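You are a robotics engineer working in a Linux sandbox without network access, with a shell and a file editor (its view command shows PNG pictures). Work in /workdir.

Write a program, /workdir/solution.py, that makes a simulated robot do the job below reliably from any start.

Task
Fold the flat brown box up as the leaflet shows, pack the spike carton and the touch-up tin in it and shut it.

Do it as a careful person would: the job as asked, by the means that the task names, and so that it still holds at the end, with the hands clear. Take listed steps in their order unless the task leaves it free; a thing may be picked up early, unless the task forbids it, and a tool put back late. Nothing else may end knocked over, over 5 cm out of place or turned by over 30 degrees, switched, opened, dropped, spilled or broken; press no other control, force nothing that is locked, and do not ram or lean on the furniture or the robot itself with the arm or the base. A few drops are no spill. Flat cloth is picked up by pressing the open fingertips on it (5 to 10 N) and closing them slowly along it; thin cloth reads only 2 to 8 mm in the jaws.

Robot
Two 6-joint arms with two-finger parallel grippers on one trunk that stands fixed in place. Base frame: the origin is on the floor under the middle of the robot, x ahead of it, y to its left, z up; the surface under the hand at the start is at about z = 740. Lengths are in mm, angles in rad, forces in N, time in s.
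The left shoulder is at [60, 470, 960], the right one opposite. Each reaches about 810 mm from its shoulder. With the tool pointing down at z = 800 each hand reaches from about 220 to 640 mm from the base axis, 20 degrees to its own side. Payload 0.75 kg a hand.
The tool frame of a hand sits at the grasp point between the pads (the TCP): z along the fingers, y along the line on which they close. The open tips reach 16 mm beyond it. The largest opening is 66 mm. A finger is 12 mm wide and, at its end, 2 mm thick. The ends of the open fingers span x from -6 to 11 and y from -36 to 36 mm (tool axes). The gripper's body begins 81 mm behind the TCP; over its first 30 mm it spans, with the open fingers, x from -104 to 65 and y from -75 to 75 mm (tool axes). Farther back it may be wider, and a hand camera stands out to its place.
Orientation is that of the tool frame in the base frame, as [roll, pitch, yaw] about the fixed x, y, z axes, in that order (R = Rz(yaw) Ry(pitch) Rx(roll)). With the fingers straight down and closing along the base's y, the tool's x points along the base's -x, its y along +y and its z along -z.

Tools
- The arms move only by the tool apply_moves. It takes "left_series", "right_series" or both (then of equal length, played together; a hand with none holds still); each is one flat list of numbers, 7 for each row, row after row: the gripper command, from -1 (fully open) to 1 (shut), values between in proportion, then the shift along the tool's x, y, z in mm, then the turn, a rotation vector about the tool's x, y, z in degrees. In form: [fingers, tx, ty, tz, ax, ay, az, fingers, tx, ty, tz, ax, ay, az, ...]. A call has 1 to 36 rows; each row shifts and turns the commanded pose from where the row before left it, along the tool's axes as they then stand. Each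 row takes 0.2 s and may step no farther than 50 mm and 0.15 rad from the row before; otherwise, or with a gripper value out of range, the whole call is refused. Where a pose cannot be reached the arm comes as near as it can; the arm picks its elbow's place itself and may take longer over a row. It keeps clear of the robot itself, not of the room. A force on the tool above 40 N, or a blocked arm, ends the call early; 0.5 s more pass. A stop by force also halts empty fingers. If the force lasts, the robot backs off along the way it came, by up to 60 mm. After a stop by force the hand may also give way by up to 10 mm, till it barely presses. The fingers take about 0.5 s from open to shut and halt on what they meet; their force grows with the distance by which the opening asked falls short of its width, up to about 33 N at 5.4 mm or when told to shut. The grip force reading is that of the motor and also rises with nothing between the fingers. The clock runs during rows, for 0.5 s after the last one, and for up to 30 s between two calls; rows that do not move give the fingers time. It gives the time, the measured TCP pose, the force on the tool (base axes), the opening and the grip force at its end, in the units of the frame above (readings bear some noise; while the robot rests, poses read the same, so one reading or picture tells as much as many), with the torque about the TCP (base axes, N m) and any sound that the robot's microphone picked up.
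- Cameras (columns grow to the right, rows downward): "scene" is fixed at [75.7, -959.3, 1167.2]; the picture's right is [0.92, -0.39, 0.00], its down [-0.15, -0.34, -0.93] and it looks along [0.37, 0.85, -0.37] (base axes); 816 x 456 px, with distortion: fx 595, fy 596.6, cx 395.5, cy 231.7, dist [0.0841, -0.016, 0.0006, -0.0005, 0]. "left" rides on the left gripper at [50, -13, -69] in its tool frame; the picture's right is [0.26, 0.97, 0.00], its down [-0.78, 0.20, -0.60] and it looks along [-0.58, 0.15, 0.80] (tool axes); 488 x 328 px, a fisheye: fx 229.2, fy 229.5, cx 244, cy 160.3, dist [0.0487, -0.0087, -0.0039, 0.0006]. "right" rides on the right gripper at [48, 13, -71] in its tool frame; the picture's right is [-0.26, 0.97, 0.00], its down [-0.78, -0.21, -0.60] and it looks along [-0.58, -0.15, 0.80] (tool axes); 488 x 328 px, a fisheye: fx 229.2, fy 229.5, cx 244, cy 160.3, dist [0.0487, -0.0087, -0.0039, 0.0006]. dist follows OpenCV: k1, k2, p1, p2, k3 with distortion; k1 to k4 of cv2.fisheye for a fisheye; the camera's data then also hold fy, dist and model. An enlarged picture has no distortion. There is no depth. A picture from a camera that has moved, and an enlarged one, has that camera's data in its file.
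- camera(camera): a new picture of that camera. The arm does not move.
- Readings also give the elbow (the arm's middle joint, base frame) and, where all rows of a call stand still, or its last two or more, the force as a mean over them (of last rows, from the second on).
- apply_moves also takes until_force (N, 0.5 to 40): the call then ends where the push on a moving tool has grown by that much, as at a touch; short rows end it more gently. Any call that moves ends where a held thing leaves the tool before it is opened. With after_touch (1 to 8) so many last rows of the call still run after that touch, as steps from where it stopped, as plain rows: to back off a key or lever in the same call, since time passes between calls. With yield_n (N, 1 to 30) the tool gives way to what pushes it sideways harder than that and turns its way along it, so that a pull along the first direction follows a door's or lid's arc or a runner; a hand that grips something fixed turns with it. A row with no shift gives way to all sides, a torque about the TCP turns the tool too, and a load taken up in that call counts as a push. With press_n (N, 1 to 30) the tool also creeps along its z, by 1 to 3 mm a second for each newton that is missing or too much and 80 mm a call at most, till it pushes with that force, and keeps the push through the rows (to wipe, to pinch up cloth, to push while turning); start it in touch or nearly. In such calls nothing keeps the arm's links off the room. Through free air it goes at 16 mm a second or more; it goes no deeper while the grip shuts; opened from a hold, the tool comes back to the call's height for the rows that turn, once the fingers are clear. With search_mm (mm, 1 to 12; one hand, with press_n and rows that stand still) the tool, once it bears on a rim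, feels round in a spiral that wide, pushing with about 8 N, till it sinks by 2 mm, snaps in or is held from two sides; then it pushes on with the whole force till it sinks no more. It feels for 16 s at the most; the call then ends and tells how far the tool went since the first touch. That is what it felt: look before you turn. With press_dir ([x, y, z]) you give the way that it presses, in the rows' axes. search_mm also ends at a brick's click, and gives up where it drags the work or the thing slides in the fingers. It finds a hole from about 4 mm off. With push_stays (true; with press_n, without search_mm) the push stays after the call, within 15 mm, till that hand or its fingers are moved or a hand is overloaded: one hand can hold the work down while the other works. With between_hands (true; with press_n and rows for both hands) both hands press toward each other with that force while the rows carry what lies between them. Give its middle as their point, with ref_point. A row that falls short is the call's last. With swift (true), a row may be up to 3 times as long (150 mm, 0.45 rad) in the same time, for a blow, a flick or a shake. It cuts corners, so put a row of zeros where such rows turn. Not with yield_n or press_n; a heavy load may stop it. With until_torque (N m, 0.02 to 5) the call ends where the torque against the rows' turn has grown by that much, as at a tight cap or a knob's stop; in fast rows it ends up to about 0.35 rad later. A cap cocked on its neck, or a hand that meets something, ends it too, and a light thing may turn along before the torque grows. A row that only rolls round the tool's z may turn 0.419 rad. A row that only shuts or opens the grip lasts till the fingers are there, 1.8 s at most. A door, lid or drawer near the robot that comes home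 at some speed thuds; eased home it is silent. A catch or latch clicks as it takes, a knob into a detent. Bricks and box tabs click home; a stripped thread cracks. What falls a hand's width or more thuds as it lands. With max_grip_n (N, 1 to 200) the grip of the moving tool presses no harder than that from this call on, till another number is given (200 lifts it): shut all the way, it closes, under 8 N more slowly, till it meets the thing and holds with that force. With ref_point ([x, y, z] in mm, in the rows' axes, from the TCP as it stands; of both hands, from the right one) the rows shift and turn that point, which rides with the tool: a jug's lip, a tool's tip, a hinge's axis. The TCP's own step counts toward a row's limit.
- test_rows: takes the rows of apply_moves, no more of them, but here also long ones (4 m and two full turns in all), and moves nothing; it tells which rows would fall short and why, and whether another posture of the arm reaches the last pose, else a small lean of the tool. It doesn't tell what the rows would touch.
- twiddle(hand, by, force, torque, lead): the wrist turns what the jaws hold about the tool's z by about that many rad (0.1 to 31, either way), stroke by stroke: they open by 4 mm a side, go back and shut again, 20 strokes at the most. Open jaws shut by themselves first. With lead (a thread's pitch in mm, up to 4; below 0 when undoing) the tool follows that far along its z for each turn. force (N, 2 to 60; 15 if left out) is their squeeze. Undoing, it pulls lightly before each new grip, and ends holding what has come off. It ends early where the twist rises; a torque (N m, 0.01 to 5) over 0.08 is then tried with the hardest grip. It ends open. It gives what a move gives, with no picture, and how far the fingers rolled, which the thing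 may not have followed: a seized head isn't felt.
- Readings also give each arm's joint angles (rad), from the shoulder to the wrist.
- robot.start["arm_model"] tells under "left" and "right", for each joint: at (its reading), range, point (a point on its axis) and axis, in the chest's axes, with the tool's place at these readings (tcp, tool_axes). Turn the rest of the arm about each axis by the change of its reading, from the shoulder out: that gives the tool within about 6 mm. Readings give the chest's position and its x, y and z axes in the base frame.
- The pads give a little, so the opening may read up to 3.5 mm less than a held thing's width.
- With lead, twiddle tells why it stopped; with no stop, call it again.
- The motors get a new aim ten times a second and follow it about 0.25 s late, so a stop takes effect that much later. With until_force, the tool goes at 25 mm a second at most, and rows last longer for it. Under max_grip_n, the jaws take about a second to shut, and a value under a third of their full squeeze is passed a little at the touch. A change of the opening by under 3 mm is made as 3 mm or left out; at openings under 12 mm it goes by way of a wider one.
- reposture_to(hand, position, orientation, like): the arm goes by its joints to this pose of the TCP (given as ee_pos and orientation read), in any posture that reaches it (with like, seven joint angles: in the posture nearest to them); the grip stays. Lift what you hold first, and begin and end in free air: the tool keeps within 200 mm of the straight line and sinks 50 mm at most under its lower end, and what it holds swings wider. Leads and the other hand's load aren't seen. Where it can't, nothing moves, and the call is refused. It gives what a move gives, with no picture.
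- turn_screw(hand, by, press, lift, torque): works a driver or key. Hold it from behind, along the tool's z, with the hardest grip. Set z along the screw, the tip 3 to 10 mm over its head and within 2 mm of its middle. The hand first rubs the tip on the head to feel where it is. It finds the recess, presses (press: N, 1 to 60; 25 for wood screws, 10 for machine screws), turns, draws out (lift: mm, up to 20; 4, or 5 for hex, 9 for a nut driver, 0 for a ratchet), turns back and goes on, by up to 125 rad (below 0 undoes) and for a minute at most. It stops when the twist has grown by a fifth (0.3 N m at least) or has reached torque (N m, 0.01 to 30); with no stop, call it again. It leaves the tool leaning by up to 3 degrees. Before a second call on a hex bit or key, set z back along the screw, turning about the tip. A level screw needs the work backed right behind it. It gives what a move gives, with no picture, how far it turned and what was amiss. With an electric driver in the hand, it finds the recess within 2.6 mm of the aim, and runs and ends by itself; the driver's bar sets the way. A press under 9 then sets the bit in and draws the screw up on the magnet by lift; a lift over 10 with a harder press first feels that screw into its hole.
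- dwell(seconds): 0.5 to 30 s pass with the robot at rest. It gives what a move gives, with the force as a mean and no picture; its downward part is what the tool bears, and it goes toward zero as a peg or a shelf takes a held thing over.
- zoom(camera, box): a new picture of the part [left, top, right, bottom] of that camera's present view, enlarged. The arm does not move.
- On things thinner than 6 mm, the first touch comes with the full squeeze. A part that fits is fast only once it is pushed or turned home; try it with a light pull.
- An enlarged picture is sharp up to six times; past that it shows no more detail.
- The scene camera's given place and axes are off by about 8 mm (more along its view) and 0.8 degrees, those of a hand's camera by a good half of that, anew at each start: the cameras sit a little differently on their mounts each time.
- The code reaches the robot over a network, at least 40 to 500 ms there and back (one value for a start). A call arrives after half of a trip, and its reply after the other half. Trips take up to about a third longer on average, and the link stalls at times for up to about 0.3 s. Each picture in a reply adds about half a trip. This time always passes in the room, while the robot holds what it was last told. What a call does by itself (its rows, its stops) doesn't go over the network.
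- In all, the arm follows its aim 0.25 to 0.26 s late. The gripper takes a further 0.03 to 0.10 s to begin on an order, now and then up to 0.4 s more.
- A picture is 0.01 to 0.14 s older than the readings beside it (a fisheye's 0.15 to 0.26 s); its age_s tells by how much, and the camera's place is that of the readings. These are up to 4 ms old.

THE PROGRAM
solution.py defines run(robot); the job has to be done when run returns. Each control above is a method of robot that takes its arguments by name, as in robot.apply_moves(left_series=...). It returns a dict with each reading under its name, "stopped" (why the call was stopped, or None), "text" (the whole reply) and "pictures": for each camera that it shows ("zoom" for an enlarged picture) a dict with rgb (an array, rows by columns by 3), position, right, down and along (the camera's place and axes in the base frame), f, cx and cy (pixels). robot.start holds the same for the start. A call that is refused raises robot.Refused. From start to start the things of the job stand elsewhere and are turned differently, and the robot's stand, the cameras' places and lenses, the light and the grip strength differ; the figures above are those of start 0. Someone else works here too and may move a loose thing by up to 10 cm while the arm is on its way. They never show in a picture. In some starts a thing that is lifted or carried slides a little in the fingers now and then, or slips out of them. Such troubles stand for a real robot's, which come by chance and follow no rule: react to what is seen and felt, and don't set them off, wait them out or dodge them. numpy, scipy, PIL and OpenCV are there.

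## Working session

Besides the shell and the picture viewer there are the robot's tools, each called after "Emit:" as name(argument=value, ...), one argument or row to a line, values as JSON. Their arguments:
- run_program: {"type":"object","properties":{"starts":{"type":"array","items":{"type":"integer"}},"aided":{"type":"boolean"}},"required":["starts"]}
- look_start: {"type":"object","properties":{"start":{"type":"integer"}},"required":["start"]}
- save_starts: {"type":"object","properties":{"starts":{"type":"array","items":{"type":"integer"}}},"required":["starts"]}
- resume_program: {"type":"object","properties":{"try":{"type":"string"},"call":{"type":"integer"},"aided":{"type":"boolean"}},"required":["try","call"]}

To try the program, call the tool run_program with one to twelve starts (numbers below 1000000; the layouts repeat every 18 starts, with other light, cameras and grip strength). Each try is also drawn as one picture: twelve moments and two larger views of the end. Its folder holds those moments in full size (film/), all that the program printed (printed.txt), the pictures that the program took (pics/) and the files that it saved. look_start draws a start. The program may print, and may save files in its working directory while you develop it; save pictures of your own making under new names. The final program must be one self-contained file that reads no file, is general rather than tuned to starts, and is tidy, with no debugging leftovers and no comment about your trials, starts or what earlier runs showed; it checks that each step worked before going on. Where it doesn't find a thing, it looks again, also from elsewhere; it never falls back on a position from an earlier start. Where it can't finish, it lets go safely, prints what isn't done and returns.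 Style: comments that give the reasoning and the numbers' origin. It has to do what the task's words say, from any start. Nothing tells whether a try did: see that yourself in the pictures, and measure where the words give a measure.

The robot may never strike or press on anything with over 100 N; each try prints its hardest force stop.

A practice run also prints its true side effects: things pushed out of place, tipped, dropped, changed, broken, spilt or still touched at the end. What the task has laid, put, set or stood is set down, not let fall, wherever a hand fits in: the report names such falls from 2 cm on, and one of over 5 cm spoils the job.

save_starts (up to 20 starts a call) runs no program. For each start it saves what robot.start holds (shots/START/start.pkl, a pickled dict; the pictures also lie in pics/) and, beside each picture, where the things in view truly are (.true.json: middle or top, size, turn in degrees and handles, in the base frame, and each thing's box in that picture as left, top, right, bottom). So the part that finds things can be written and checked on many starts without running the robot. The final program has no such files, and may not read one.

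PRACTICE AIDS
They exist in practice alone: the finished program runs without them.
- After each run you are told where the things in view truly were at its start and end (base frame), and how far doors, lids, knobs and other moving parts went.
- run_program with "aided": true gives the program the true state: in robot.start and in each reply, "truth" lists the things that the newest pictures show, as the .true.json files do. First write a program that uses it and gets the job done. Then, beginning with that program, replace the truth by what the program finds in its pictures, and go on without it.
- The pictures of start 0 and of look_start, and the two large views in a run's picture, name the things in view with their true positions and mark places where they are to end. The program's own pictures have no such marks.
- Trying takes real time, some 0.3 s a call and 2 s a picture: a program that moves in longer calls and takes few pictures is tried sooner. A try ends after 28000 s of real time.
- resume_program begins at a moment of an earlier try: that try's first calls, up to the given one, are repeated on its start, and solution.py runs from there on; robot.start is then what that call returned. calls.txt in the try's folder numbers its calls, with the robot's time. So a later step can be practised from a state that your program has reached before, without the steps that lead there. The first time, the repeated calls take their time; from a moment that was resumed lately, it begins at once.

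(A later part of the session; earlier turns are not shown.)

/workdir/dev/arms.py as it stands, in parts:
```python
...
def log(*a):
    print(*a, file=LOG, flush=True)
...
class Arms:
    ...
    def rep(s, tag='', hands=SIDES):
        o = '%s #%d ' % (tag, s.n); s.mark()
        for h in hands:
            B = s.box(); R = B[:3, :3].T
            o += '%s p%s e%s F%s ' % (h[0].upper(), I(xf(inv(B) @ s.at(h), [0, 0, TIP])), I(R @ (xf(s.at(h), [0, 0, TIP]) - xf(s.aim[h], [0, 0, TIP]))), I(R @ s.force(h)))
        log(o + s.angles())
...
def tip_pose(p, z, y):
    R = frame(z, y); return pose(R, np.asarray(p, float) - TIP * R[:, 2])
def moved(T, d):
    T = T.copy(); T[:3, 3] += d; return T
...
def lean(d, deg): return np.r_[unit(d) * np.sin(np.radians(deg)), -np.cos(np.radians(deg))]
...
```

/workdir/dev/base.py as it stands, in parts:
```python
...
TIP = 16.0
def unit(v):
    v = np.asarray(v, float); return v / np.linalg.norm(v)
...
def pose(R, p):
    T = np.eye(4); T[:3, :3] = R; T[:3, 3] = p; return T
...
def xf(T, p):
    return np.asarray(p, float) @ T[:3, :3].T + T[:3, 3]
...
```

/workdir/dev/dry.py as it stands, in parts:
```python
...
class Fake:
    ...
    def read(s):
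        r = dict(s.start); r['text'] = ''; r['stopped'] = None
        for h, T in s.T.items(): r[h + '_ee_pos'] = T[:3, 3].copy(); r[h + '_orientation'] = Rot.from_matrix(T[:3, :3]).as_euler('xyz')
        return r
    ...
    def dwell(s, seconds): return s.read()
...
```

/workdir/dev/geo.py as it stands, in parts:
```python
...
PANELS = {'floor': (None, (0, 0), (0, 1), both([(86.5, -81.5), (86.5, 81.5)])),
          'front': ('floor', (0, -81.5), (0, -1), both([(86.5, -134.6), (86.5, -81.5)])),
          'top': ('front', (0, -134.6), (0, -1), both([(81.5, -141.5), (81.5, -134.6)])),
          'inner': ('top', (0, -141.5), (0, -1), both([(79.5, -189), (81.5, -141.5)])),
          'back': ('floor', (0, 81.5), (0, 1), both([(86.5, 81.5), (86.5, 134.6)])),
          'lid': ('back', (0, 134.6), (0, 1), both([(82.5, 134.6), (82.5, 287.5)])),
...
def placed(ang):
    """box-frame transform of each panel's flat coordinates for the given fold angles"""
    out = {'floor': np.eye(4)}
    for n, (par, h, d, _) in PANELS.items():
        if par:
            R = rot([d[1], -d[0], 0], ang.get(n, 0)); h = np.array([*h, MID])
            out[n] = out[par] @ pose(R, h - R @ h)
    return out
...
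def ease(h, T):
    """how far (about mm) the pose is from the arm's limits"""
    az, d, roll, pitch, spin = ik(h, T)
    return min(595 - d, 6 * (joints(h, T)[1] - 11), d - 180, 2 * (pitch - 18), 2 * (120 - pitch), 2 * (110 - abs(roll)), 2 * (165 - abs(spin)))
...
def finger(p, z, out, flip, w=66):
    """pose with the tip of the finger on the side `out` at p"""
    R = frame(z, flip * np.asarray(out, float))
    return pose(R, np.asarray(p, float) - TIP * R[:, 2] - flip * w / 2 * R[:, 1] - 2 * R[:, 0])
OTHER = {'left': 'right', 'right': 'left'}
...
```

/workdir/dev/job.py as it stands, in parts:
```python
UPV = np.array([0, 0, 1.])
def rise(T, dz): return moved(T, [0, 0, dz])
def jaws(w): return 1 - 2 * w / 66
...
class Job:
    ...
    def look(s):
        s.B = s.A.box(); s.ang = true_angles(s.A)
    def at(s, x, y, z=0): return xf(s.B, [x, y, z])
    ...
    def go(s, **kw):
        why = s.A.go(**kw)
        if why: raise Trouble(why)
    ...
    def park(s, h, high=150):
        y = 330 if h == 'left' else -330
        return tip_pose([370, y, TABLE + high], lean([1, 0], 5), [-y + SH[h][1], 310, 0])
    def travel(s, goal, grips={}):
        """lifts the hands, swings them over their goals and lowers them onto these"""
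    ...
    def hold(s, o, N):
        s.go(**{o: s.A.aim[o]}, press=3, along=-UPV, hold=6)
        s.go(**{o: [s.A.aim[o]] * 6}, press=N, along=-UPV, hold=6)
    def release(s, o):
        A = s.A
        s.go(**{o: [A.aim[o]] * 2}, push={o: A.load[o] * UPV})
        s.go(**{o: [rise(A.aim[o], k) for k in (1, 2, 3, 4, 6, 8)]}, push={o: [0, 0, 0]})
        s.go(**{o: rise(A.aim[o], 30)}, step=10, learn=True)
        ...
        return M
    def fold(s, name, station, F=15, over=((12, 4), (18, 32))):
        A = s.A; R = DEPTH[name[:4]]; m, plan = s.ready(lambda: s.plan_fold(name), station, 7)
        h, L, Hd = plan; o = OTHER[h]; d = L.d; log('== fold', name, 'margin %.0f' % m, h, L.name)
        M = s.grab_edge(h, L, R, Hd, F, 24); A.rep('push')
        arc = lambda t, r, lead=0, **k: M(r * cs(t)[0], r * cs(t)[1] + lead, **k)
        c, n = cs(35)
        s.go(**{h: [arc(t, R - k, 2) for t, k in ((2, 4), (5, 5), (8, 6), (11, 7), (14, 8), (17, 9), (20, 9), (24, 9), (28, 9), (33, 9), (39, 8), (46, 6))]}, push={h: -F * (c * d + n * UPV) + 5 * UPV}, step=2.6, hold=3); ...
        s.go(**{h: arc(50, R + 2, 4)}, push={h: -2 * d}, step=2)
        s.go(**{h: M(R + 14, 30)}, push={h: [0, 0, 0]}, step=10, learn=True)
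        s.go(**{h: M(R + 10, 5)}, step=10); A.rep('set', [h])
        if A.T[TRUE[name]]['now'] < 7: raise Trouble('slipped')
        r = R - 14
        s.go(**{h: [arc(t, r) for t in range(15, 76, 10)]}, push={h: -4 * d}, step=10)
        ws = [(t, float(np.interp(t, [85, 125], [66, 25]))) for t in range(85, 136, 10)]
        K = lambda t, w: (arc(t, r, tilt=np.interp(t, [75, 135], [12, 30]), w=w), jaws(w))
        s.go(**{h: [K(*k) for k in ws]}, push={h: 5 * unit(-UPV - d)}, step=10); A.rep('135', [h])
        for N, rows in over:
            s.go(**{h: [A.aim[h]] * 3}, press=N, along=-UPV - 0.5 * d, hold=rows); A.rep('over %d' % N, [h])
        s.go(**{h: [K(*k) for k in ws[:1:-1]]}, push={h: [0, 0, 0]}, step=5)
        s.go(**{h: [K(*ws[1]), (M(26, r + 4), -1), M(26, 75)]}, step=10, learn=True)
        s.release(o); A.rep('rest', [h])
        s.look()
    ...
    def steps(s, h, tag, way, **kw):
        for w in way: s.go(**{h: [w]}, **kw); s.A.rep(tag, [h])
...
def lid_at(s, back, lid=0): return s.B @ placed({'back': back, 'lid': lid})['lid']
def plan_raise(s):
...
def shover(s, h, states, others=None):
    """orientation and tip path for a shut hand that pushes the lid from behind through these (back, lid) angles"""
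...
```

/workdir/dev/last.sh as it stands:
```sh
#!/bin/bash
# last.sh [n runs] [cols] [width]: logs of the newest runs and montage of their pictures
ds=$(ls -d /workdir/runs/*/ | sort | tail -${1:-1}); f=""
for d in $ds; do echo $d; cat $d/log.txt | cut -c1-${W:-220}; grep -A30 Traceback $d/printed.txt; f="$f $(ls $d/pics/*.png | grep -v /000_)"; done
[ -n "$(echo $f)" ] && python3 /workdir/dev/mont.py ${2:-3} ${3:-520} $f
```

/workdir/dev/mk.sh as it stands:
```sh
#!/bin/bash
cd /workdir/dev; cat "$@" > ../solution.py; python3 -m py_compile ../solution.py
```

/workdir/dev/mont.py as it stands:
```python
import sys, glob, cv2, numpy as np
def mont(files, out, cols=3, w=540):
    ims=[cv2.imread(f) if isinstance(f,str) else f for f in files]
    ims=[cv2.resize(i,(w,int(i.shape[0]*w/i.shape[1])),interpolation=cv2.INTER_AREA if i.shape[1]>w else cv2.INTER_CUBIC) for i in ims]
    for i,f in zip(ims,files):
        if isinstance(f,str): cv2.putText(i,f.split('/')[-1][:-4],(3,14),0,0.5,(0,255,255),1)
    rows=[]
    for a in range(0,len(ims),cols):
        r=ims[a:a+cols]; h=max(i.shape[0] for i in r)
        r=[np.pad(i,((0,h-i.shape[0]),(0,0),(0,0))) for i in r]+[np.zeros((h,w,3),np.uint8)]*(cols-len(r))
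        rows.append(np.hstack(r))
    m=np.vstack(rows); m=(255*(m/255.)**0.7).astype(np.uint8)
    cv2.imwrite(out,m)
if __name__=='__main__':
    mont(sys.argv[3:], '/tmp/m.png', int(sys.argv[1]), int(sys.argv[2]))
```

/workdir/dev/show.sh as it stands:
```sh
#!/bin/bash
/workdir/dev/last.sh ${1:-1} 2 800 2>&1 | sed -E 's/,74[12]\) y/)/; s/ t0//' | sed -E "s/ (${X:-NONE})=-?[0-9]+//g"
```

View /tmp/m.png

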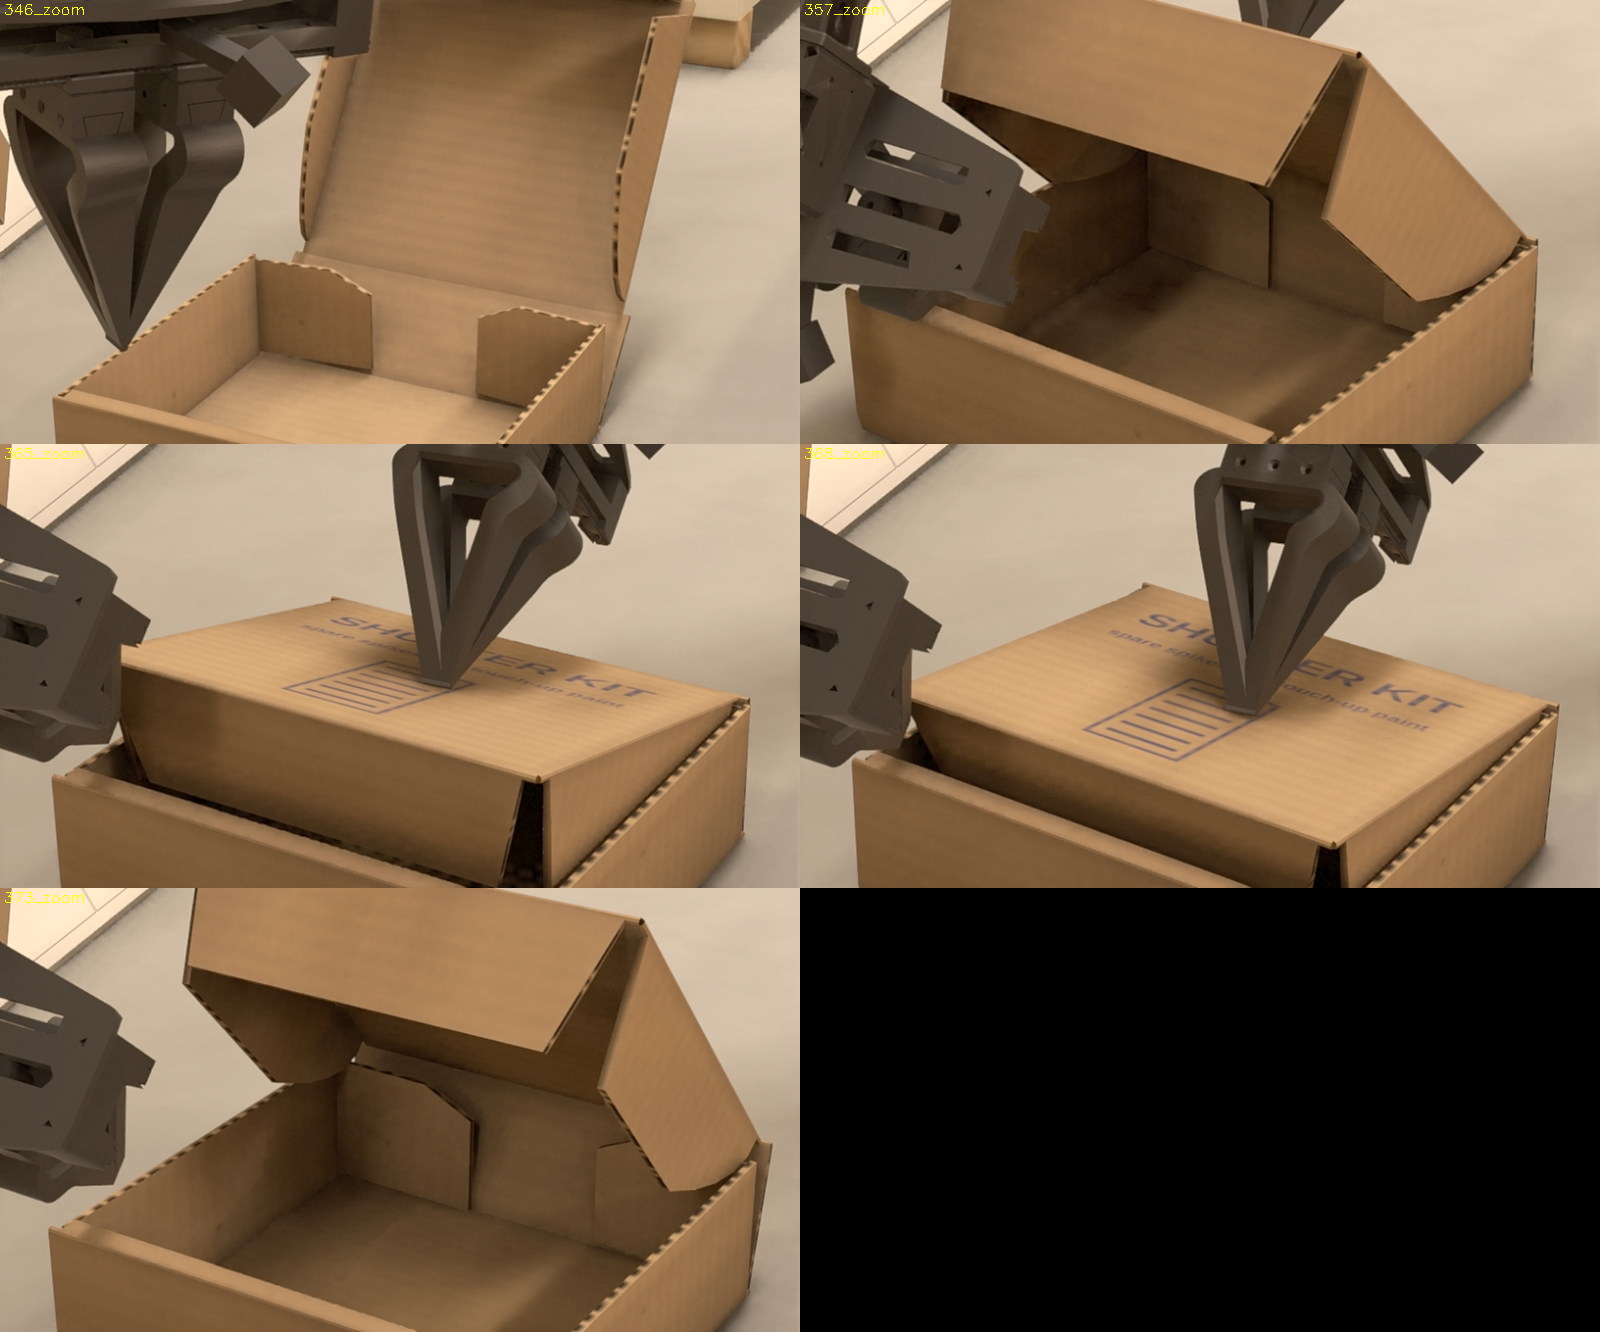

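```bash
cd /workdir/dev; cat > e26.py <<'E'
def run(robot):
    try: work(robot)
    except (Trouble, RuntimeError) as e: log('TROUBLE', e)
def work(robot):
    J = Job(robot, ('057', 304)); A = J.A; s = J
    h, o = 'right', 'left'
    s.go(**{o: A.aim[o] @ pose(np.eye(3), [0, 0, -70])}, step=10); s.look()
    R = A.aim[h][:3, :3]; u = 10
    P = lambda b, l, r=270, off=1: pose(R, xf(lid_at(s, b, l), [u, r, -off]) - TIP * R[:, 2])
    s.steps(h, 'close', [P(90, l, 240) for l in (55, 65, 72, 78, 84, 88)], step=5, hold=5)
    for N in (3, 6, 10):
        s.go(**{h: [A.aim[h]] * 3}, press=N, along=-UPV, hold=10); A.rep('press', [h])
    look(A, s.at(0, 0, 60), 110)
    s.release(h); A.rep('end', [h])
    s.go(**{h: rise(A.aim[h], 60)}, hold=10); A.rep('end', [h])
    look(A, s.at(0, 0, 60), 110)
E
./mk.sh base.py arms.py geo.py job.py e26.py
```

```text
(no output)
```

Emit:
resume_program(
  try="057_start3",
  call=304,
  aided=true,
)

```text
start 3: the program ran to its end; ended at 762 s after 8 calls; force stops 0; side effects: kit box lid is still touched; picture: runs/058_start3/film.png
truly, at the start (base frame, mm): flat brown box middle [442.0, 9.0, 742.0], turned -164.0 degrees; spike carton middle [620.0, 271.0, 750.0], turned 24.0 degrees; flat brown box inside top [442.0, 8.0, 743.0], turned -164.0 degrees; touch-up tin middle [347.0, 264.0, 750.0], turned 120.0 degrees; flat brown box right side middle [333.0, -23.0, 742.0], turned to -0.0 degrees (shut 90.0, open 0.0); flat brown box right front ear middle [303.0, 81.0, 742.0], turned to -0.0 degrees (shut 90.0, open 0.0); flat brown box right back ear middle [364.0, -126.0, 742.0], turned to -0.0 degrees (shut 90.0, open 0.0); flat brown box inner wall middle [395.0, 170.0, 742.0], turned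 to 0.0 degrees (shut 90.0, open 0.0); flat brown box wall top middle [403.0, 142.0, 742.0], turned to -0.0 degrees (shut 90.0, open 0.0); flat brown box front wall middle [411.0, 113.0, 742.0], turned to 0.0 degrees (shut 90.0, open 0.0); flat brown box back wall middle [473.0, -94.0, 742.0], turned to -0.1 degrees (shut 90.0, open 0.0); flat brown box right lid wing middle [404.0, -225.0, 741.0], turned to -0.0 degrees (shut 90.0, open 0.0); flat brown box left front ear middle [520.0, 144.0, 742.0], turned to -0.0 degrees (shut 90.0, open 0.0); flat brown box left side middle [551.0, 41.0, 742.0], turned to -0.0 degrees (shut 90.0, open 0.0); flat brown box lid middle [502.0, -193.0, 741.0], turned to 0.1 degrees (shut 90.0, open 0.0); flat brown box left back ear middle [581.0, -62.0, 742.0], turned to -0.0 degrees (shut 90.0, open 0.0)
truly, at the end (base frame, mm): flat brown box middle [388.0, 167.0, 741.0], turned 176.0 degrees; spike carton middle [620.0, 271.0, 750.0], turned 24.0 degrees; flat brown box inside top [387.0, 165.0, 743.0], turned 176.0 degrees; touch-up tin middle [348.0, 281.0, 750.0], turned 117.0 degrees; flat brown box lid middle [387.0, 163.0, 791.0], turned to 92.5 degrees (shut 90.0, open 0.0); flat brown box lid flap middle [392.0, 233.0, 765.0], turned to 101.4 degrees (shut 90.0, open 0.0); flat brown box wall top middle [393.0, 245.0, 795.0], turned to 88.0 degrees (shut 90.0, open 0.0); flat brown box inner wall middle [393.0, 242.0, 769.0], turned to 91.2 degrees (shut 90.0, open 0.0); flat brown box right lid wing middle [307.0, 170.0, 770.0], turned to 92.8 degrees (shut 90.0, open 0.0); flat brown box front wall middle [393.0, 249.0, 768.0], turned to 89.5 degrees (shut 90.0, open 0.0); flat brown box right side middle [301.0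, 173.0, 768.0], turned to 89.5 degrees (shut 90.0, open 0.0); flat brown box back wall middle [382.0, 86.0, 768.0], turned to 90.4 degrees (shut 90.0, open 0.0); flat brown box left lid wing middle [466.0, 160.0, 770.0], turned to 98.4 degrees (shut 90.0, open 0.0); flat brown box right front ear middle [336.0, 249.0, 768.0], turned to 89.6 degrees (shut 90.0, open 0.0); flat brown box left side middle [473.0, 161.0, 768.0], turned to 91.4 degrees (shut 90.0, open 0.0); flat brown box right back ear middle [325.0, 93.0, 768.0], turned to 89.9 degrees (shut 90.0, open 0.0)
truly, parts that move: flat brown box right side turns from 90 (shut) to 0 (open) degrees: -0 at the start, -0 to 89.5 on the way, 89.5 at the end; flat brown box right front ear turns from 90 (shut) to 0 (open) degrees: -0 at the start, -0 to 89.6 on the way, 89.6 at the end; flat brown box right back ear turns from 90 (shut) to 0 (open) degrees: -0 at the start, -0 to 90 on the way, 89.9 at the end; flat brown box inner wall turns from 90 (shut) to 0 (open) degrees: 0 at the start, 0 to 91.2 on the way, 91.2 at the end; flat brown box wall top turns from 90 (shut) to 0 (open) degrees: -0 at the start, -0 to 88 on the way, 88 at the end; flat brown box front wall turns from 90 (shut) to 0 (open) degrees: 0 at the start, 0 to 89.5 on the way, 89.5 at the end; flat brown box back wall turns from 90 (shut) to 0 (open) degrees: -0.1 at the start, -0.1 to 90.5 on the way, 90.4 at the end; flat brown box right lid wing turns from 90 (shut) to 0 (open) degrees: -0 at the start, -0 to 92.8 on the way, 92.8 at the end
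```

```bash
cd /workdir; X='FW|IW|WT|LFE|RFE|LS|RS' dev/show.sh; python3 dev/mont.py 2 700 $(ls runs/058*/pics/*zoom.png | tail -2)
```

```text
/workdir/runs/058_start3/
close #306 R p(13,3,114) e(-1,1,-3) F(6,11,2) box(386,165)176 BW=90 LBE=90 LLW=98 L=50 LF=101 RBE=90 RLW=93 
close #307 R p(12,-6,98) e(-2,1,-3) F(6,12,2) box(386,166)176 BW=90 LBE=90 LLW=98 L=61 LF=101 RBE=90 RLW=93 
close #308 R p(11,-11,87) e(-2,1,-3) F(6,12,2) box(386,166)176 BW=90 LBE=90 LLW=98 L=68 LF=101 RBE=90 RLW=93 
close #309 R p(12,-14,76) e(-3,0,-3) F(7,12,3) box(387,167)176 BW=90 LBE=90 LLW=98 L=75 LF=101 RBE=90 RLW=93 
close #310 R p(12,-16,67) e(-4,-2,-1) F(-3,-5,2) box(388,168)176 BW=90 LBE=90 LLW=98 L=80 LF=101 RBE=90 RLW=93 
close #311 R p(12,-16,59) e(-4,-1,-2) F(7,12,3) box(388,168)176 BW=90 LBE=90 LLW=98 L=85 LF=101 RBE=90 RLW=93 
   !! 312 ['right hand out of reach, approached as far as the arm can: row 7 (row 7: joint 2 at its end (1 is at the shoulder); short by 0.0 mm and 0.0 rad)']
TROUBLE out of reach
ls: cannot access '/workdir/runs/058_start3//pics/*.png': No such file or directoryls: cannot access 'runs/058*/pics/*zoom.png': No such file or directory
Traceback (most recent call last):
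  File "/workdir/dev/mont.py", line 15, in <module>
    mont(sys.argv[3:], '/tmp/m.png', int(sys.argv[1]), int(sys.argv[2]))
    ~~~~^^^^^^^^^^^^^^^^^^^^^^^^^^^^^^^^^^^^^^^^^^^^^^^^^^^^^^^^^^^^^^^^
  File "/workdir/dev/mont.py", line 12, in mont
    m=np.vstack(rows); m=(255*(m/255.)**0.7).astype(np.uint8)
ValueError: need at least one array to concatenate
```

View /tmp/m.png

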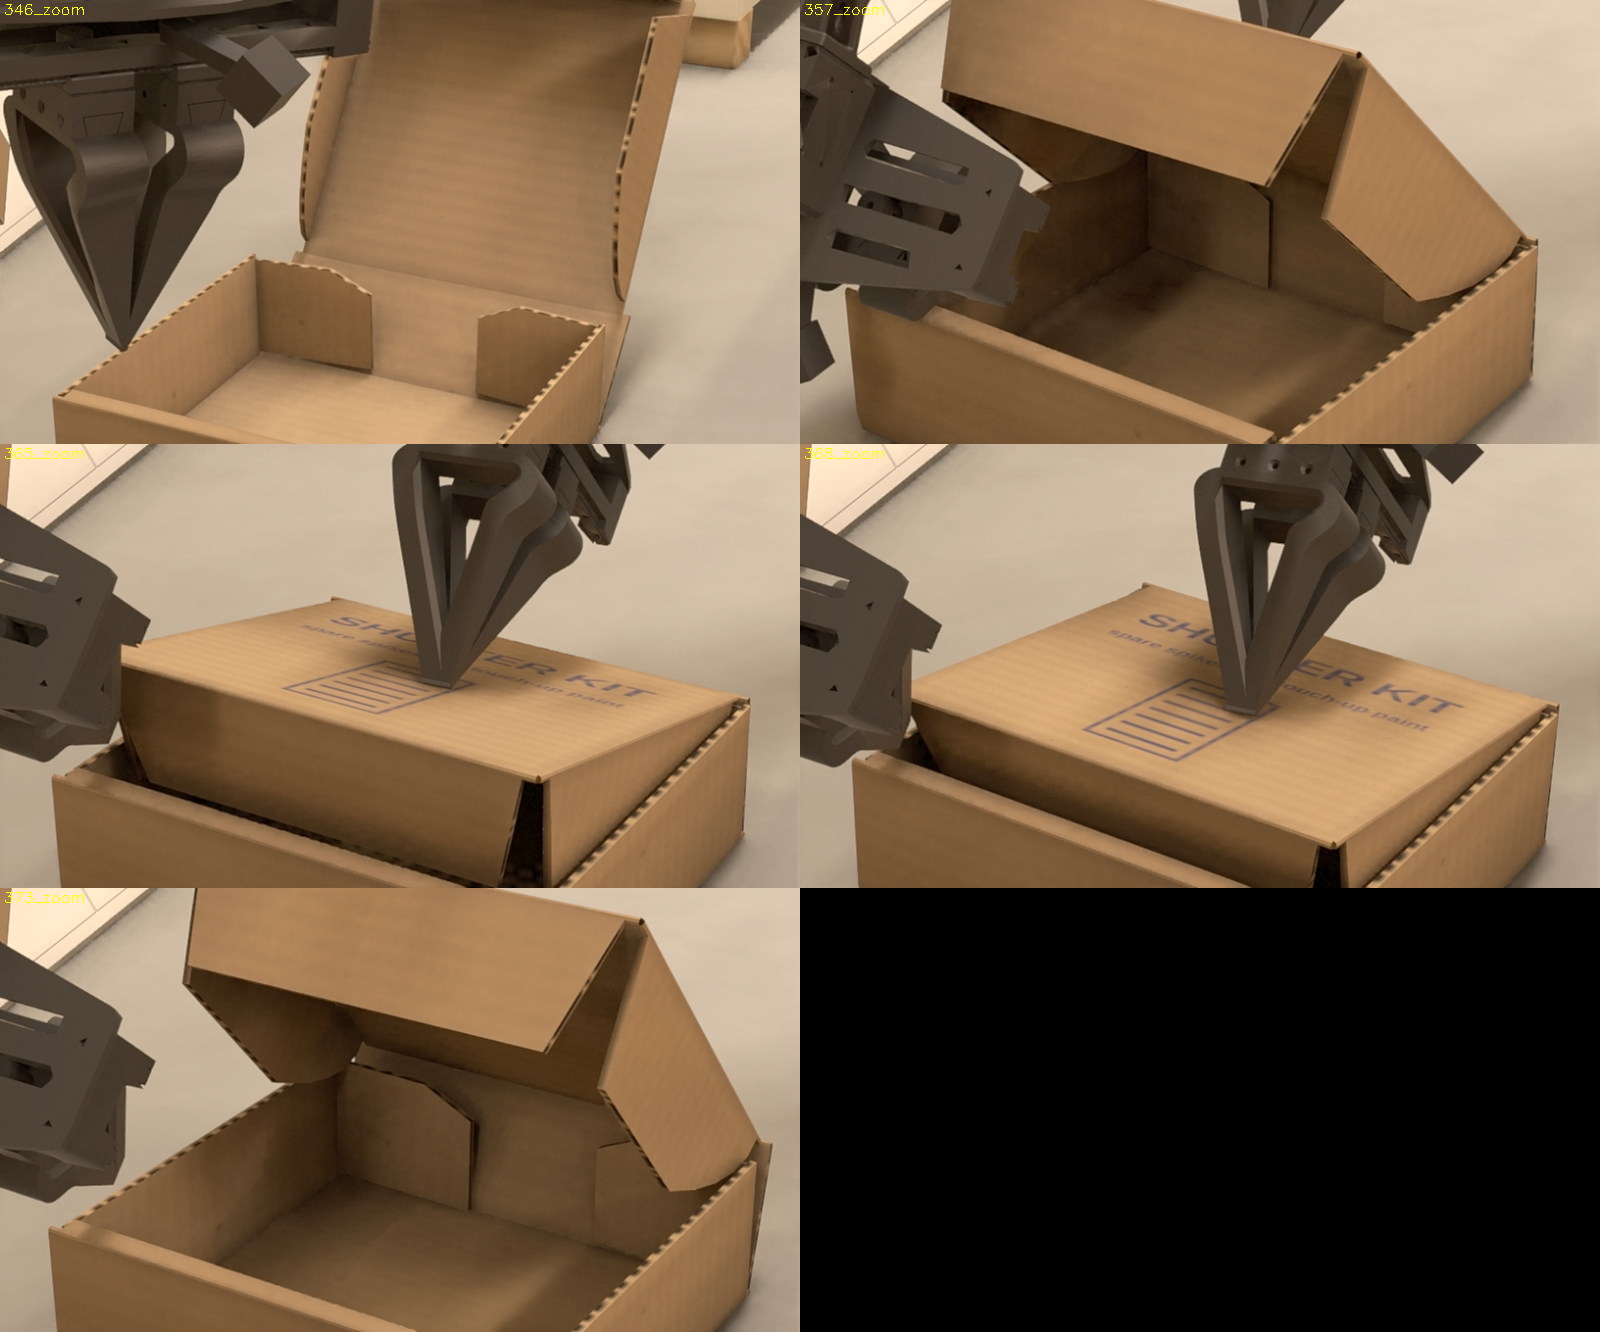

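```bash
cd /workdir/dev; cat > e26.py <<'E'
def run(robot):
    try: work(robot)
    except (Trouble, RuntimeError) as e: log('TROUBLE', e)
def work(robot):
    J = Job(robot); A = J.A; s = J; A.grip['right'] = 1; A.grip['left'] = jaws(30)
    h, o = 'right', 'left'
    A.rep('start', [h]); s.go(**{h: A.aim[h]}, hold=20); A.rep('wait', [h])
    for k in range(4): s.go(**{h: rise(A.aim[h], 15)}, step=5, hold=5); A.rep('end', [h])
    s.go(**{h: rise(A.aim[h], 60)}, hold=10); A.rep('end', [h])
E
./mk.sh base.py arms.py geo.py job.py e26.py
```

```text
(no output)
```

Emit:
resume_program(
  try="058_start3",
  call=312,
  aided=true,
)

```text
start 3: the program ran to its end; ended at 779 s after 6 calls; force stops 0; side effects: kit box lid is still touched; picture: runs/059_start3/film.png
truly, at the start (base frame, mm): flat brown box middle [442.0, 9.0, 742.0], turned -164.0 degrees; spike carton middle [620.0, 271.0, 750.0], turned 24.0 degrees; flat brown box inside top [442.0, 8.0, 743.0], turned -164.0 degrees; touch-up tin middle [347.0, 264.0, 750.0], turned 120.0 degrees; flat brown box right side middle [333.0, -23.0, 742.0], turned to -0.0 degrees (shut 90.0, open 0.0); flat brown box right front ear middle [303.0, 81.0, 742.0], turned to -0.0 degrees (shut 90.0, open 0.0); flat brown box right back ear middle [364.0, -126.0, 742.0], turned to -0.0 degrees (shut 90.0, open 0.0); flat brown box inner wall middle [395.0, 170.0, 742.0], turned to 0.0 degrees (shut 90.0, open 0.0); flat brown box wall top middle [403.0, 142.0, 742.0], turned to -0.0 degrees (shut 90.0, open 0.0); flat brown box front wall middle [411.0, 113.0, 742.0], turned to 0.0 degrees (shut 90.0, open 0.0); flat brown box back wall middle [473.0, -94.0, 742.0], turned to -0.1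 degrees (shut 90.0, open 0.0); flat brown box right lid wing middle [404.0, -225.0, 741.0], turned to -0.0 degrees (shut 90.0, open 0.0); flat brown box left front ear middle [520.0, 144.0, 742.0], turned to -0.0 degrees (shut 90.0, open 0.0); flat brown box left side middle [551.0, 41.0, 742.0], turned to -0.0 degrees (shut 90.0, open 0.0); flat brown box lid middle [502.0, -193.0, 741.0], turned to 0.1 degrees (shut 90.0, open 0.0); flat brown box left back ear middle [581.0, -62.0, 742.0], turned to -0.0 degrees (shut 90.0, open 0.0)
truly, at the end (base frame, mm): flat brown box middle [388.0, 169.0, 741.0], turned 177.0 degrees; spike carton middle [620.0, 271.0, 750.0], turned 24.0 degrees; flat brown box inside top [388.0, 167.0, 743.0], turned 177.0 degrees; touch-up tin middle [348.0, 282.0, 750.0], turned 116.0 degrees; flat brown box lid flap middle [390.0, 204.0, 877.0], turned to 101.0 degrees (shut 90.0, open 0.0); flat brown box lid middle [386.0, 136.0, 845.0], turned to 57.6 degrees (shut 90.0, open 0.0); flat brown box right lid wing middle [306.0, 157.0, 832.0], turned to 92.8 degrees (shut 90.0, open 0.0); flat brown box left lid wing middle [466.0, 147.0, 832.0], turned to 98.4 degrees (shut 90.0, open 0.0); flat brown box wall top middle [393.0, 248.0, 795.0], turned to 88.0 degrees (shut 90.0, open 0.0); flat brown box front wall middle [393.0, 251.0, 768.0], turned to 89.5 degrees (shut 90.0, open 0.0); flat brown box right side middle [302.0, 174.0, 768.0], turned to 89.6 degrees (shut 90.0, open 0.0); flat brown box back wall middle [383.0, 83.0, 768.0], turned to 80.4 degrees (shut 90.0, open 0.0); flat brown box right back ear middle [326.0, 94.0, 768.0], turned to 89.0 degrees (shut 90.0, open 0.0); flat brown box left side middle [474.0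, 164.0, 768.0], turned to 91.4 degrees (shut 90.0, open 0.0); flat brown box left back ear middle [440.0, 87.0, 767.0], turned to 89.3 degrees (shut 90.0, open 0.0)
truly, parts that move: flat brown box right side turns from 90 (shut) to 0 (open) degrees: -0 at the start, -0 to 89.6 on the way, 89.6 at the end; flat brown box right front ear turns from 90 (shut) to 0 (open) degrees: -0 at the start, -0 to -0 on the way, -0 at the end; flat brown box right back ear turns from 90 (shut) to 0 (open) degrees: -0 at the start, -0 to 90 on the way, 89 at the end; flat brown box inner wall turns from 90 (shut) to 0 (open) degrees: 0 at the start, 0 to 0 on the way, 0 at the end; flat brown box wall top turns from 90 (shut) to 0 (open) degrees: -0 at the start, -0 to 88 on the way, 88 at the end; flat brown box front wall turns from 90 (shut) to 0 (open) degrees: 0 at the start, 0 to 89.5 on the way, 89.5 at the end; flat brown box back wall turns from 90 (shut) to 0 (open) degrees: -0.1 at the start, -0.1 to 90.5 on the way, 80.4 at the end; flat brown box right lid wing turns from 90 (shut) to 0 (open) degrees: -0 at the start, -0 to 92.8 on the way, 92.8 at the end
```

```bash
cd /workdir; X='FW|IW|WT|LFE|RFE|LS|RS' dev/show.sh
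```

```text
/workdir/runs/059_start3/
start #0 R p(12,-16,47) e(0,0,0) F(2,4,5) box(388,167)176 BW=90 LBE=90 LLW=98 L=92 LF=101 RBE=90 RLW=93 
wait #1 R p(12,-16,46) e(0,0,0) F(2,3,6) box(388,167)176 BW=90 LBE=90 LLW=98 L=92 LF=102 RBE=90 RLW=93 
end #2 R p(13,-13,47) e(2,2,-15) F(-5,-9,-3) box(388,167)176 BW=90 LBE=90 LLW=98 L=93 LF=101 RBE=90 RLW=93 
end #3 R p(14,-11,55) e(2,5,-22) F(-4,-8,-4) box(388,167)176 BW=88 LBE=90 LLW=98 L=90 LF=101 RBE=90 RLW=93 
end #4 R p(12,-10,72) e(1,5,-20) F(-3,-5,-4) box(388,168)176 BW=87 LBE=90 LLW=98 L=81 LF=101 RBE=89 RLW=93 
end #5 R p(12,-10,88) e(0,3,-18) F(-4,-7,-3) box(388,169)176 BW=86 LBE=90 LLW=98 L=73 LF=101 RBE=89 RLW=93 
end #6 R p(12,-11,140) e(0,3,-27) F(4,5,-1) box(388,169)177 BW=80 LBE=89 LLW=98 L=58 LF=101 RBE=89 RLW=93 
ls: cannot access '/workdir/runs/059_start3//pics/*.png': No such file or directory
```

```bash
cd /workdir/dev
python3 - <<'E'
s=open('job.py').read()
s=s.replace("def fold(s, name, station, F=15, over=((12, 4), (18, 32))):","def fold(s, name, station, F=15, over=((12, 4), (18, 32)), peak=135):")
s=s.replace("for t in range(85, 136, 10)]\n        K =","for t in range(85, peak + 1, 10)]\n        K =")
s=s.replace("push={h: 5 * unit(-UPV - d)}, step=10); A.rep('135', [h])","push={h: 5 * unit(-UPV - d)}, step=10, hold=0 if over else 18); A.rep('135', [h])")
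s=s.replace("        s.go(**{h: [K(*k) for k in ws[:1:-1]]}, push={h: [0, 0, 0]}, step=5)\n        s.go(**{h: [K(*ws[1]), (M(26, r + 4), -1), M(26, 75)]}, step=10, learn=True)",
"        s.go(**{h: [K(*k) for k in ws[:0:-1]]}, push={h: [0, 0, 0]}, step=5)\n        s.go(**{h: [(M(26, r + 4), -1), M(36, r + 4), M(36, 75)]}, step=10, learn=True)")
open('job.py','w').write(s)
E
cat > e27.py <<'E'
def run(robot):
    try: work(robot)
    except (Trouble, RuntimeError) as e: log('TROUBLE', e)
def work(robot):
    J = Job(robot, ('054', 233)); A = J.A; s = J
    s.fold('flap', (405, -88, 0, 211), 14, (), 105)
    s.ang = {**{n: 90 for n in PANELS}, 'bearL': 80, 'bearR': 80, 'back': 0, 'lid': 0, 'wingL': 100, 'wingR': 100, 'flap': s.ang['flap']}
    m, (h, (G, *k), Hd) = plan_raise(s); o = OTHER[h]; log('raise', m, h, k)
    s.travel({h: lid_at(s, 0) @ G, o: rise(Hd, 22)}, {h: -1, o: 1}); s.hold(o, 14)
    s.go(**{h: [1]}, hold=3); A.rep('grip %.1f' % A.r[h + '_gripper_width'])
    s.go(**{h: [lid_at(s, t) @ G for t in range(0, 56, 5)]}, hold=20); A.rep('up', [h])
    s.go(**{h: [lid_at(s, t) @ G for t in (45, 35, 25, 18)] + [-1]}, hold=2); A.rep('let go', [h])
    s.ang['back'] = 16
    states = [(8, 0, 275), (60, 0, 270), (91, 0, 270), (91, 10, 270)]
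    m, (R, u, *k) = shover(s, h, states); log('shove', m, u, k)
    P = lambda b, l, r=270, off=1: pose(R, xf(lid_at(s, b, l), [u, r, -off]) - TIP * R[:, 2])
    s.travel({h: P(10, 0, 340, 20)}, {h: 1})
    s.go(**{h: P(10, 0, 278, 20)}, learn=True); A.rep('under', [h])
    s.go(**{h: [P(b, 0) for b in (15, 30, 45, 60, 75, 91)] + [P(91, 14)]}, step=10, hold=20); A.rep('shoved', [h])
    s.go(**{h: [P(91, 0), P(75, 0), P(60, 0), P(40, 0)]}, step=10); A.rep('back', [h])
    s.release(o)
    s.go(**{o: rise(A.aim[o], 80)}); s.go(**{o: s.park(o)}, swing=True); A.rep('free')
E
./mk.sh base.py arms.py geo.py job.py e27.py
```

```text
(no output)
```

Emit:
resume_program(
  try="054_start3",
  call=233,
  aided=true,
)

```text
start 3: the program ran to its end; ended at 693 s after 40 calls; force stops 0; side effects: none; picture: runs/060_start3/film.png
truly, at the start (base frame, mm): flat brown box middle [442.0, 9.0, 742.0], turned -164.0 degrees; spike carton middle [620.0, 271.0, 750.0], turned 24.0 degrees; flat brown box inside top [442.0, 8.0, 743.0], turned -164.0 degrees; touch-up tin middle [347.0, 264.0, 750.0], turned 120.0 degrees; flat brown box right side middle [333.0, -23.0, 742.0], turned to -0.0 degrees (shut 90.0, open 0.0); flat brown box right front ear middle [303.0, 81.0, 742.0], turned to -0.0 degrees (shut 90.0, open 0.0); flat brown box right back ear middle [364.0, -126.0, 742.0], turned to -0.0 degrees (shut 90.0, open 0.0); flat brown box inner wall middle [395.0, 170.0, 742.0], turned to 0.0 degrees (shut 90.0, open 0.0); flat brown box wall top middle [403.0, 142.0, 742.0], turned to -0.0 degrees (shut 90.0, open 0.0); flat brown box front wall middle [411.0, 113.0, 742.0], turned to 0.0 degrees (shut 90.0, open 0.0); flat brown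 box back wall middle [473.0, -94.0, 742.0], turned to -0.1 degrees (shut 90.0, open 0.0); flat brown box right lid wing middle [404.0, -225.0, 741.0], turned to -0.0 degrees (shut 90.0, open 0.0); flat brown box left front ear middle [520.0, 144.0, 742.0], turned to -0.0 degrees (shut 90.0, open 0.0); flat brown box left side middle [551.0, 41.0, 742.0], turned to -0.0 degrees (shut 90.0, open 0.0); flat brown box lid middle [502.0, -193.0, 741.0], turned to 0.1 degrees (shut 90.0, open 0.0); flat brown box left back ear middle [581.0, -62.0, 742.0], turned to -0.0 degrees (shut 90.0, open 0.0)
truly, at the end (base frame, mm): flat brown box middle [402.0, 133.0, 741.0], turned -179.0 degrees; spike carton middle [620.0, 271.0, 750.0], turned 24.0 degrees; touch-up tin middle [347.0, 264.0, 750.0], turned 120.0 degrees; flat brown box lid flap middle [405.0, -93.0, 903.0], turned to 61.1 degrees (shut 90.0, open 0.0); flat brown box lid middle [405.0, -44.0, 828.0], turned to 5.7 degrees (shut 90.0, open 0.0); flat brown box right lid wing middle [324.0, -34.0, 845.0], turned to 92.8 degrees (shut 90.0, open 0.0); flat brown box left lid wing middle [483.0, -32.0, 845.0], turned to 98.7 degrees (shut 90.0, open 0.0); flat brown box wall top middle [401.0, 212.0, 795.0], turned to 85.4 degrees (shut 90.0, open 0.0); flat brown box back wall middle [404.0, 31.0, 758.0], turned to 38.6 degrees (shut 90.0, open 0.0); flat brown box front wall middle [401.0, 215.0, 768.0], turned to 89.5 degrees (shut 90.0, open 0.0); flat brown box right front ear middle [344.0, 211.0, 769.0], turned to 89.7 degrees (shut 90.0, open 0.0); flat brown box inner wall middle [401.0, 208.0, 769.0], turned to 93.8 degrees (shut 90.0, open 0.0); flat brown box right back ear middle [346.0, 52.0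, 769.0], turned to 84.9 degrees (shut 90.0, open 0.0); flat brown box left back ear middle [461.0, 53.0, 769.0], turned to 84.9 degrees (shut 90.0, open 0.0); flat brown box right side middle [315.0, 132.0, 768.0], turned to 88.9 degrees (shut 90.0, open 0.0); flat brown box left side middle [489.0, 135.0, 768.0], turned to 88.9 degrees (shut 90.0, open 0.0)
truly, parts that move: flat brown box right side turns from 90 (shut) to 0 (open) degrees: -0 at the start, -0 to 90.3 on the way, 88.9 at the end; flat brown box right front ear turns from 90 (shut) to 0 (open) degrees: -0 at the start, -0 to 89.9 on the way, 89.7 at the end; flat brown box right back ear turns from 90 (shut) to 0 (open) degrees: -0 at the start, -0 to 89.4 on the way, 84.9 at the end; flat brown box inner wall turns from 90 (shut) to 0 (open) degrees: 0 at the start, 0 to 93.8 on the way, 93.8 at the end; flat brown box wall top turns from 90 (shut) to 0 (open) degrees: -0 at the start, -0 to 94.8 on the way, 85.4 at the end; flat brown box front wall turns from 90 (shut) to 0 (open) degrees: 0 at the start, 0 to 89.5 on the way, 89.5 at the end; flat brown box back wall turns from 90 (shut) to 0 (open) degrees: -0.1 at the start, -0.2 to 87.7 on the way, 38.6 at the end; flat brown box right lid wing turns from 90 (shut) to 0 (open) degrees: -0 at the start, -0 to 172 on the way, 92.8 at the end
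```

```bash
cd /workdir; X='FW|IW|WT|LFE|RFE|LS|RS|LBE|RBE' dev/show.sh
```

```text
/workdir/runs/060_start3/
== fold flap margin 18 right (36, -12, -1)
   table at -0.2
edge #241 L p(37,183,10) e(2,-7,-1) F(3,-1,30) R p(47,302,7) e(9,-1,0) F(4,10,6) box(402,132)179 LLW=99 RLW=100 
   table at -0.5
push #242 L p(37,183,10) e(2,-7,0) F(-3,-5,31) R p(46,302,7) e(8,0,0) F(6,24,4) box(402,132)179 LLW=99 RLW=100 
lifted #243 R p(51,266,53) e(8,-20,15) F(-2,5,3) box(402,133)180 LLW=99 LF=79 RLW=100 
set #246 R p(45,317,11) e(2,2,-1) F(5,3,2) box(402,133)180 LLW=99 LF=40 RLW=100 
135 #248 R p(46,259,39) e(5,-2,0) F(-3,-2,-2) box(402,133)180 LLW=99 LF=110 RLW=100 
rest #253 R p(41,296,82) e(-1,1,0) F(0,-2,-4) box(401,133)180 LLW=99 LF=62 RLW=100 
raise 19.11242295413654 right [1, 40, -1]
grip 2.3 #259 L p(4,4,7) e(2,-7,0) F(1,-2,15) R p(87,209,21) e(4,-1,-1) F(7,8,9) box(403,134)-179 LLW=99 LF=62 RLW=95 
up #260 R p(80,138,115) e(-2,1,-4) F(6,11,-3) box(403,133)-179 BW=48 LLW=99 L=8 LF=62 RLW=93 
let go #261 R p(79,196,64) e(-5,0,3) F(-5,-5,-3) box(403,133)-179 BW=18 LLW=99 L=1 LF=62 RLW=93 
shove 29.688834731887653 35 [45, 0, 90]
under #265 R p(43,277,16) e(1,-1,2) F(3,3,3) box(403,133)-179 BW=18 LLW=99 L=1 LF=62 RLW=93 
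shoved #267 R p(36,51,181) e(-2,3,-5) F(4,5,1) box(403,133)-179 BW=88 LLW=99 L=17 LF=61 RLW=93 
back #268 R p(41,227,120) e(0,1,-1) F(-1,-1,2) box(403,133)-179 BW=39 LLW=99 L=6 LF=61 RLW=93 
free #273 L p(27,-192,157) e(-1,6,7) F(-4,2,-1) R p(40,229,117) e(0,2,-4) F(1,0,2) box(402,133)-179 BW=39 LLW=99 L=6 LF=61 RLW=93 
ls: cannot access '/workdir/runs/060_start3//pics/*.png': No such file or directory
```

```bash
cd /workdir/dev; cat > e28.py <<'E'
def run(robot):
    try: work(robot)
    except (Trouble, RuntimeError) as e: log('TROUBLE', e)
def work(robot):
    J = Job(robot, ('060', 273)); A = J.A; s = J
    s.ang = {**{n: 90 for n in PANELS}, 'bearL': 85, 'bearR': 85, 'back': 39, 'lid': 6, 'wingL': 100, 'wingR': 100, 'flap': 62}
    h, o = 'right', 'left'; W = 57
    on = lambda b, l, r: xf(placed({'back': b, 'lid': l})['lid'], [0, 134.6 + r, -1])
    best = (-1e9,)
    for flip in (1, -1):
        for u in (0, 25, 50):
            K = lambda p, flip=flip, u=u: s.B @ finger(np.add(p, [u, 0, 0]), lean([0, -1], 45), [0, -1, 0], flip, W)
            m = min(ease(h, K(p)) for p in (on(39, 6, 130), on(90, 12, 55), on(90, 58, 45), on(90, 90, 40))); log(flip, u, m)
            if m - u / 10 > best[0]: best = (m - u / 10, K)
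    K = best[1]; best = (-1e9,)
    for flip in (1, -1):
        P = lambda y, z, flip=flip: s.B @ tip_pose([0, y, z], lean([0, 1], 48), [flip, 0, 0])
        m = min(ease(o, P(*p)) for p in ((-84, 44), (-90, 120), (-50, 56))); log(flip, m)
        if m > best[0]: best = (m, P)
    P = best[1]
    s.go(**{h: moved(A.aim[h], s.B[:3, :3] @ [0, 40, -15])})
    s.go(**{h: (K(on(39, 6, 135) + [0, 25, -20]), jaws(W)), o: (P(-110, 100), 1)}, swing=True, step=20)
    s.go(**{o: [P(-105, 50), P(-86, 44)]}, step=10, learn=True); A.rep('ready')
    s.steps(h, 'close', [K(on(*k)) for k in ((45, 7, 130), (60, 8, 110), (78, 10, 80), (90, 12, 55), (91, 25, 48), (91, 40, 45), (91, 58, 45))], step=6, hold=3, push={h: s.B[:3, :3] @ [0, -2, -1]})
    A.rep('closed'); look(A, s.at(0, 0, 60), 110); s.look()
    flap = lambda l, f, r=32: xf(placed({'back': 90, 'lid': l, 'flap': f})['flap'], [0, 287.5 + r, -1])[1:]
    s.go(**{o: [P(-120, 60), P(-115, 115), P(*flap(58, 45))]}, step=12, learn=True); A.rep('up', [o])
    s.steps(o, 'tuck', [P(*flap(58, f)) for f in (62, 75, 90, 105, 115)], step=4, hold=2, push={o: s.B[:3, :3] @ [0, 4, 0]})
    look(A, s.at(0, 0, 60), 110)
    y = on(91, 58, 45)[1]
    for l, f, z in ((65, 112, 72), (72, 110, 67), (78, 108, 63)):
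        s.go(**{o: P(*flap(l, f)), h: K([0, y, z])}, step=3, hold=2, push={o: s.B[:3, :3] @ [0, 5, -2]}); A.rep('down')
    look(A, s.at(0, 0, 60), 110)
    s.go(**{o: [P(-90, 70), P(-90, 110), P(-45, 110)]}, push={o: [0, 0, 0]}, step=8); A.rep('off')
    s.go(**{o: P(-45, 75)}, step=6)
    for N in (3, 6): s.go(**{o: [A.aim[o]] * 3}, press=N, along=-UPV, hold=14); A.rep('press', [o])
    s.go(**{h: moved(A.aim[h], s.B[:3, :3] @ [0, 40, 50])}, push={h: [0, 0, 0]}, step=8); A.rep('rear off', [])
    s.release(o); A.rep('end', [])
    s.go(**{o: rise(A.aim[o], 60)}, hold=10); A.rep('end', [])
    for k in range(2): robot.dwell(seconds=30); look(A, s.at(0, 0, 60), 110); A.rep('later', [])
E
./mk.sh base.py arms.py geo.py job.py e28.py
```

```text
(no output)
```

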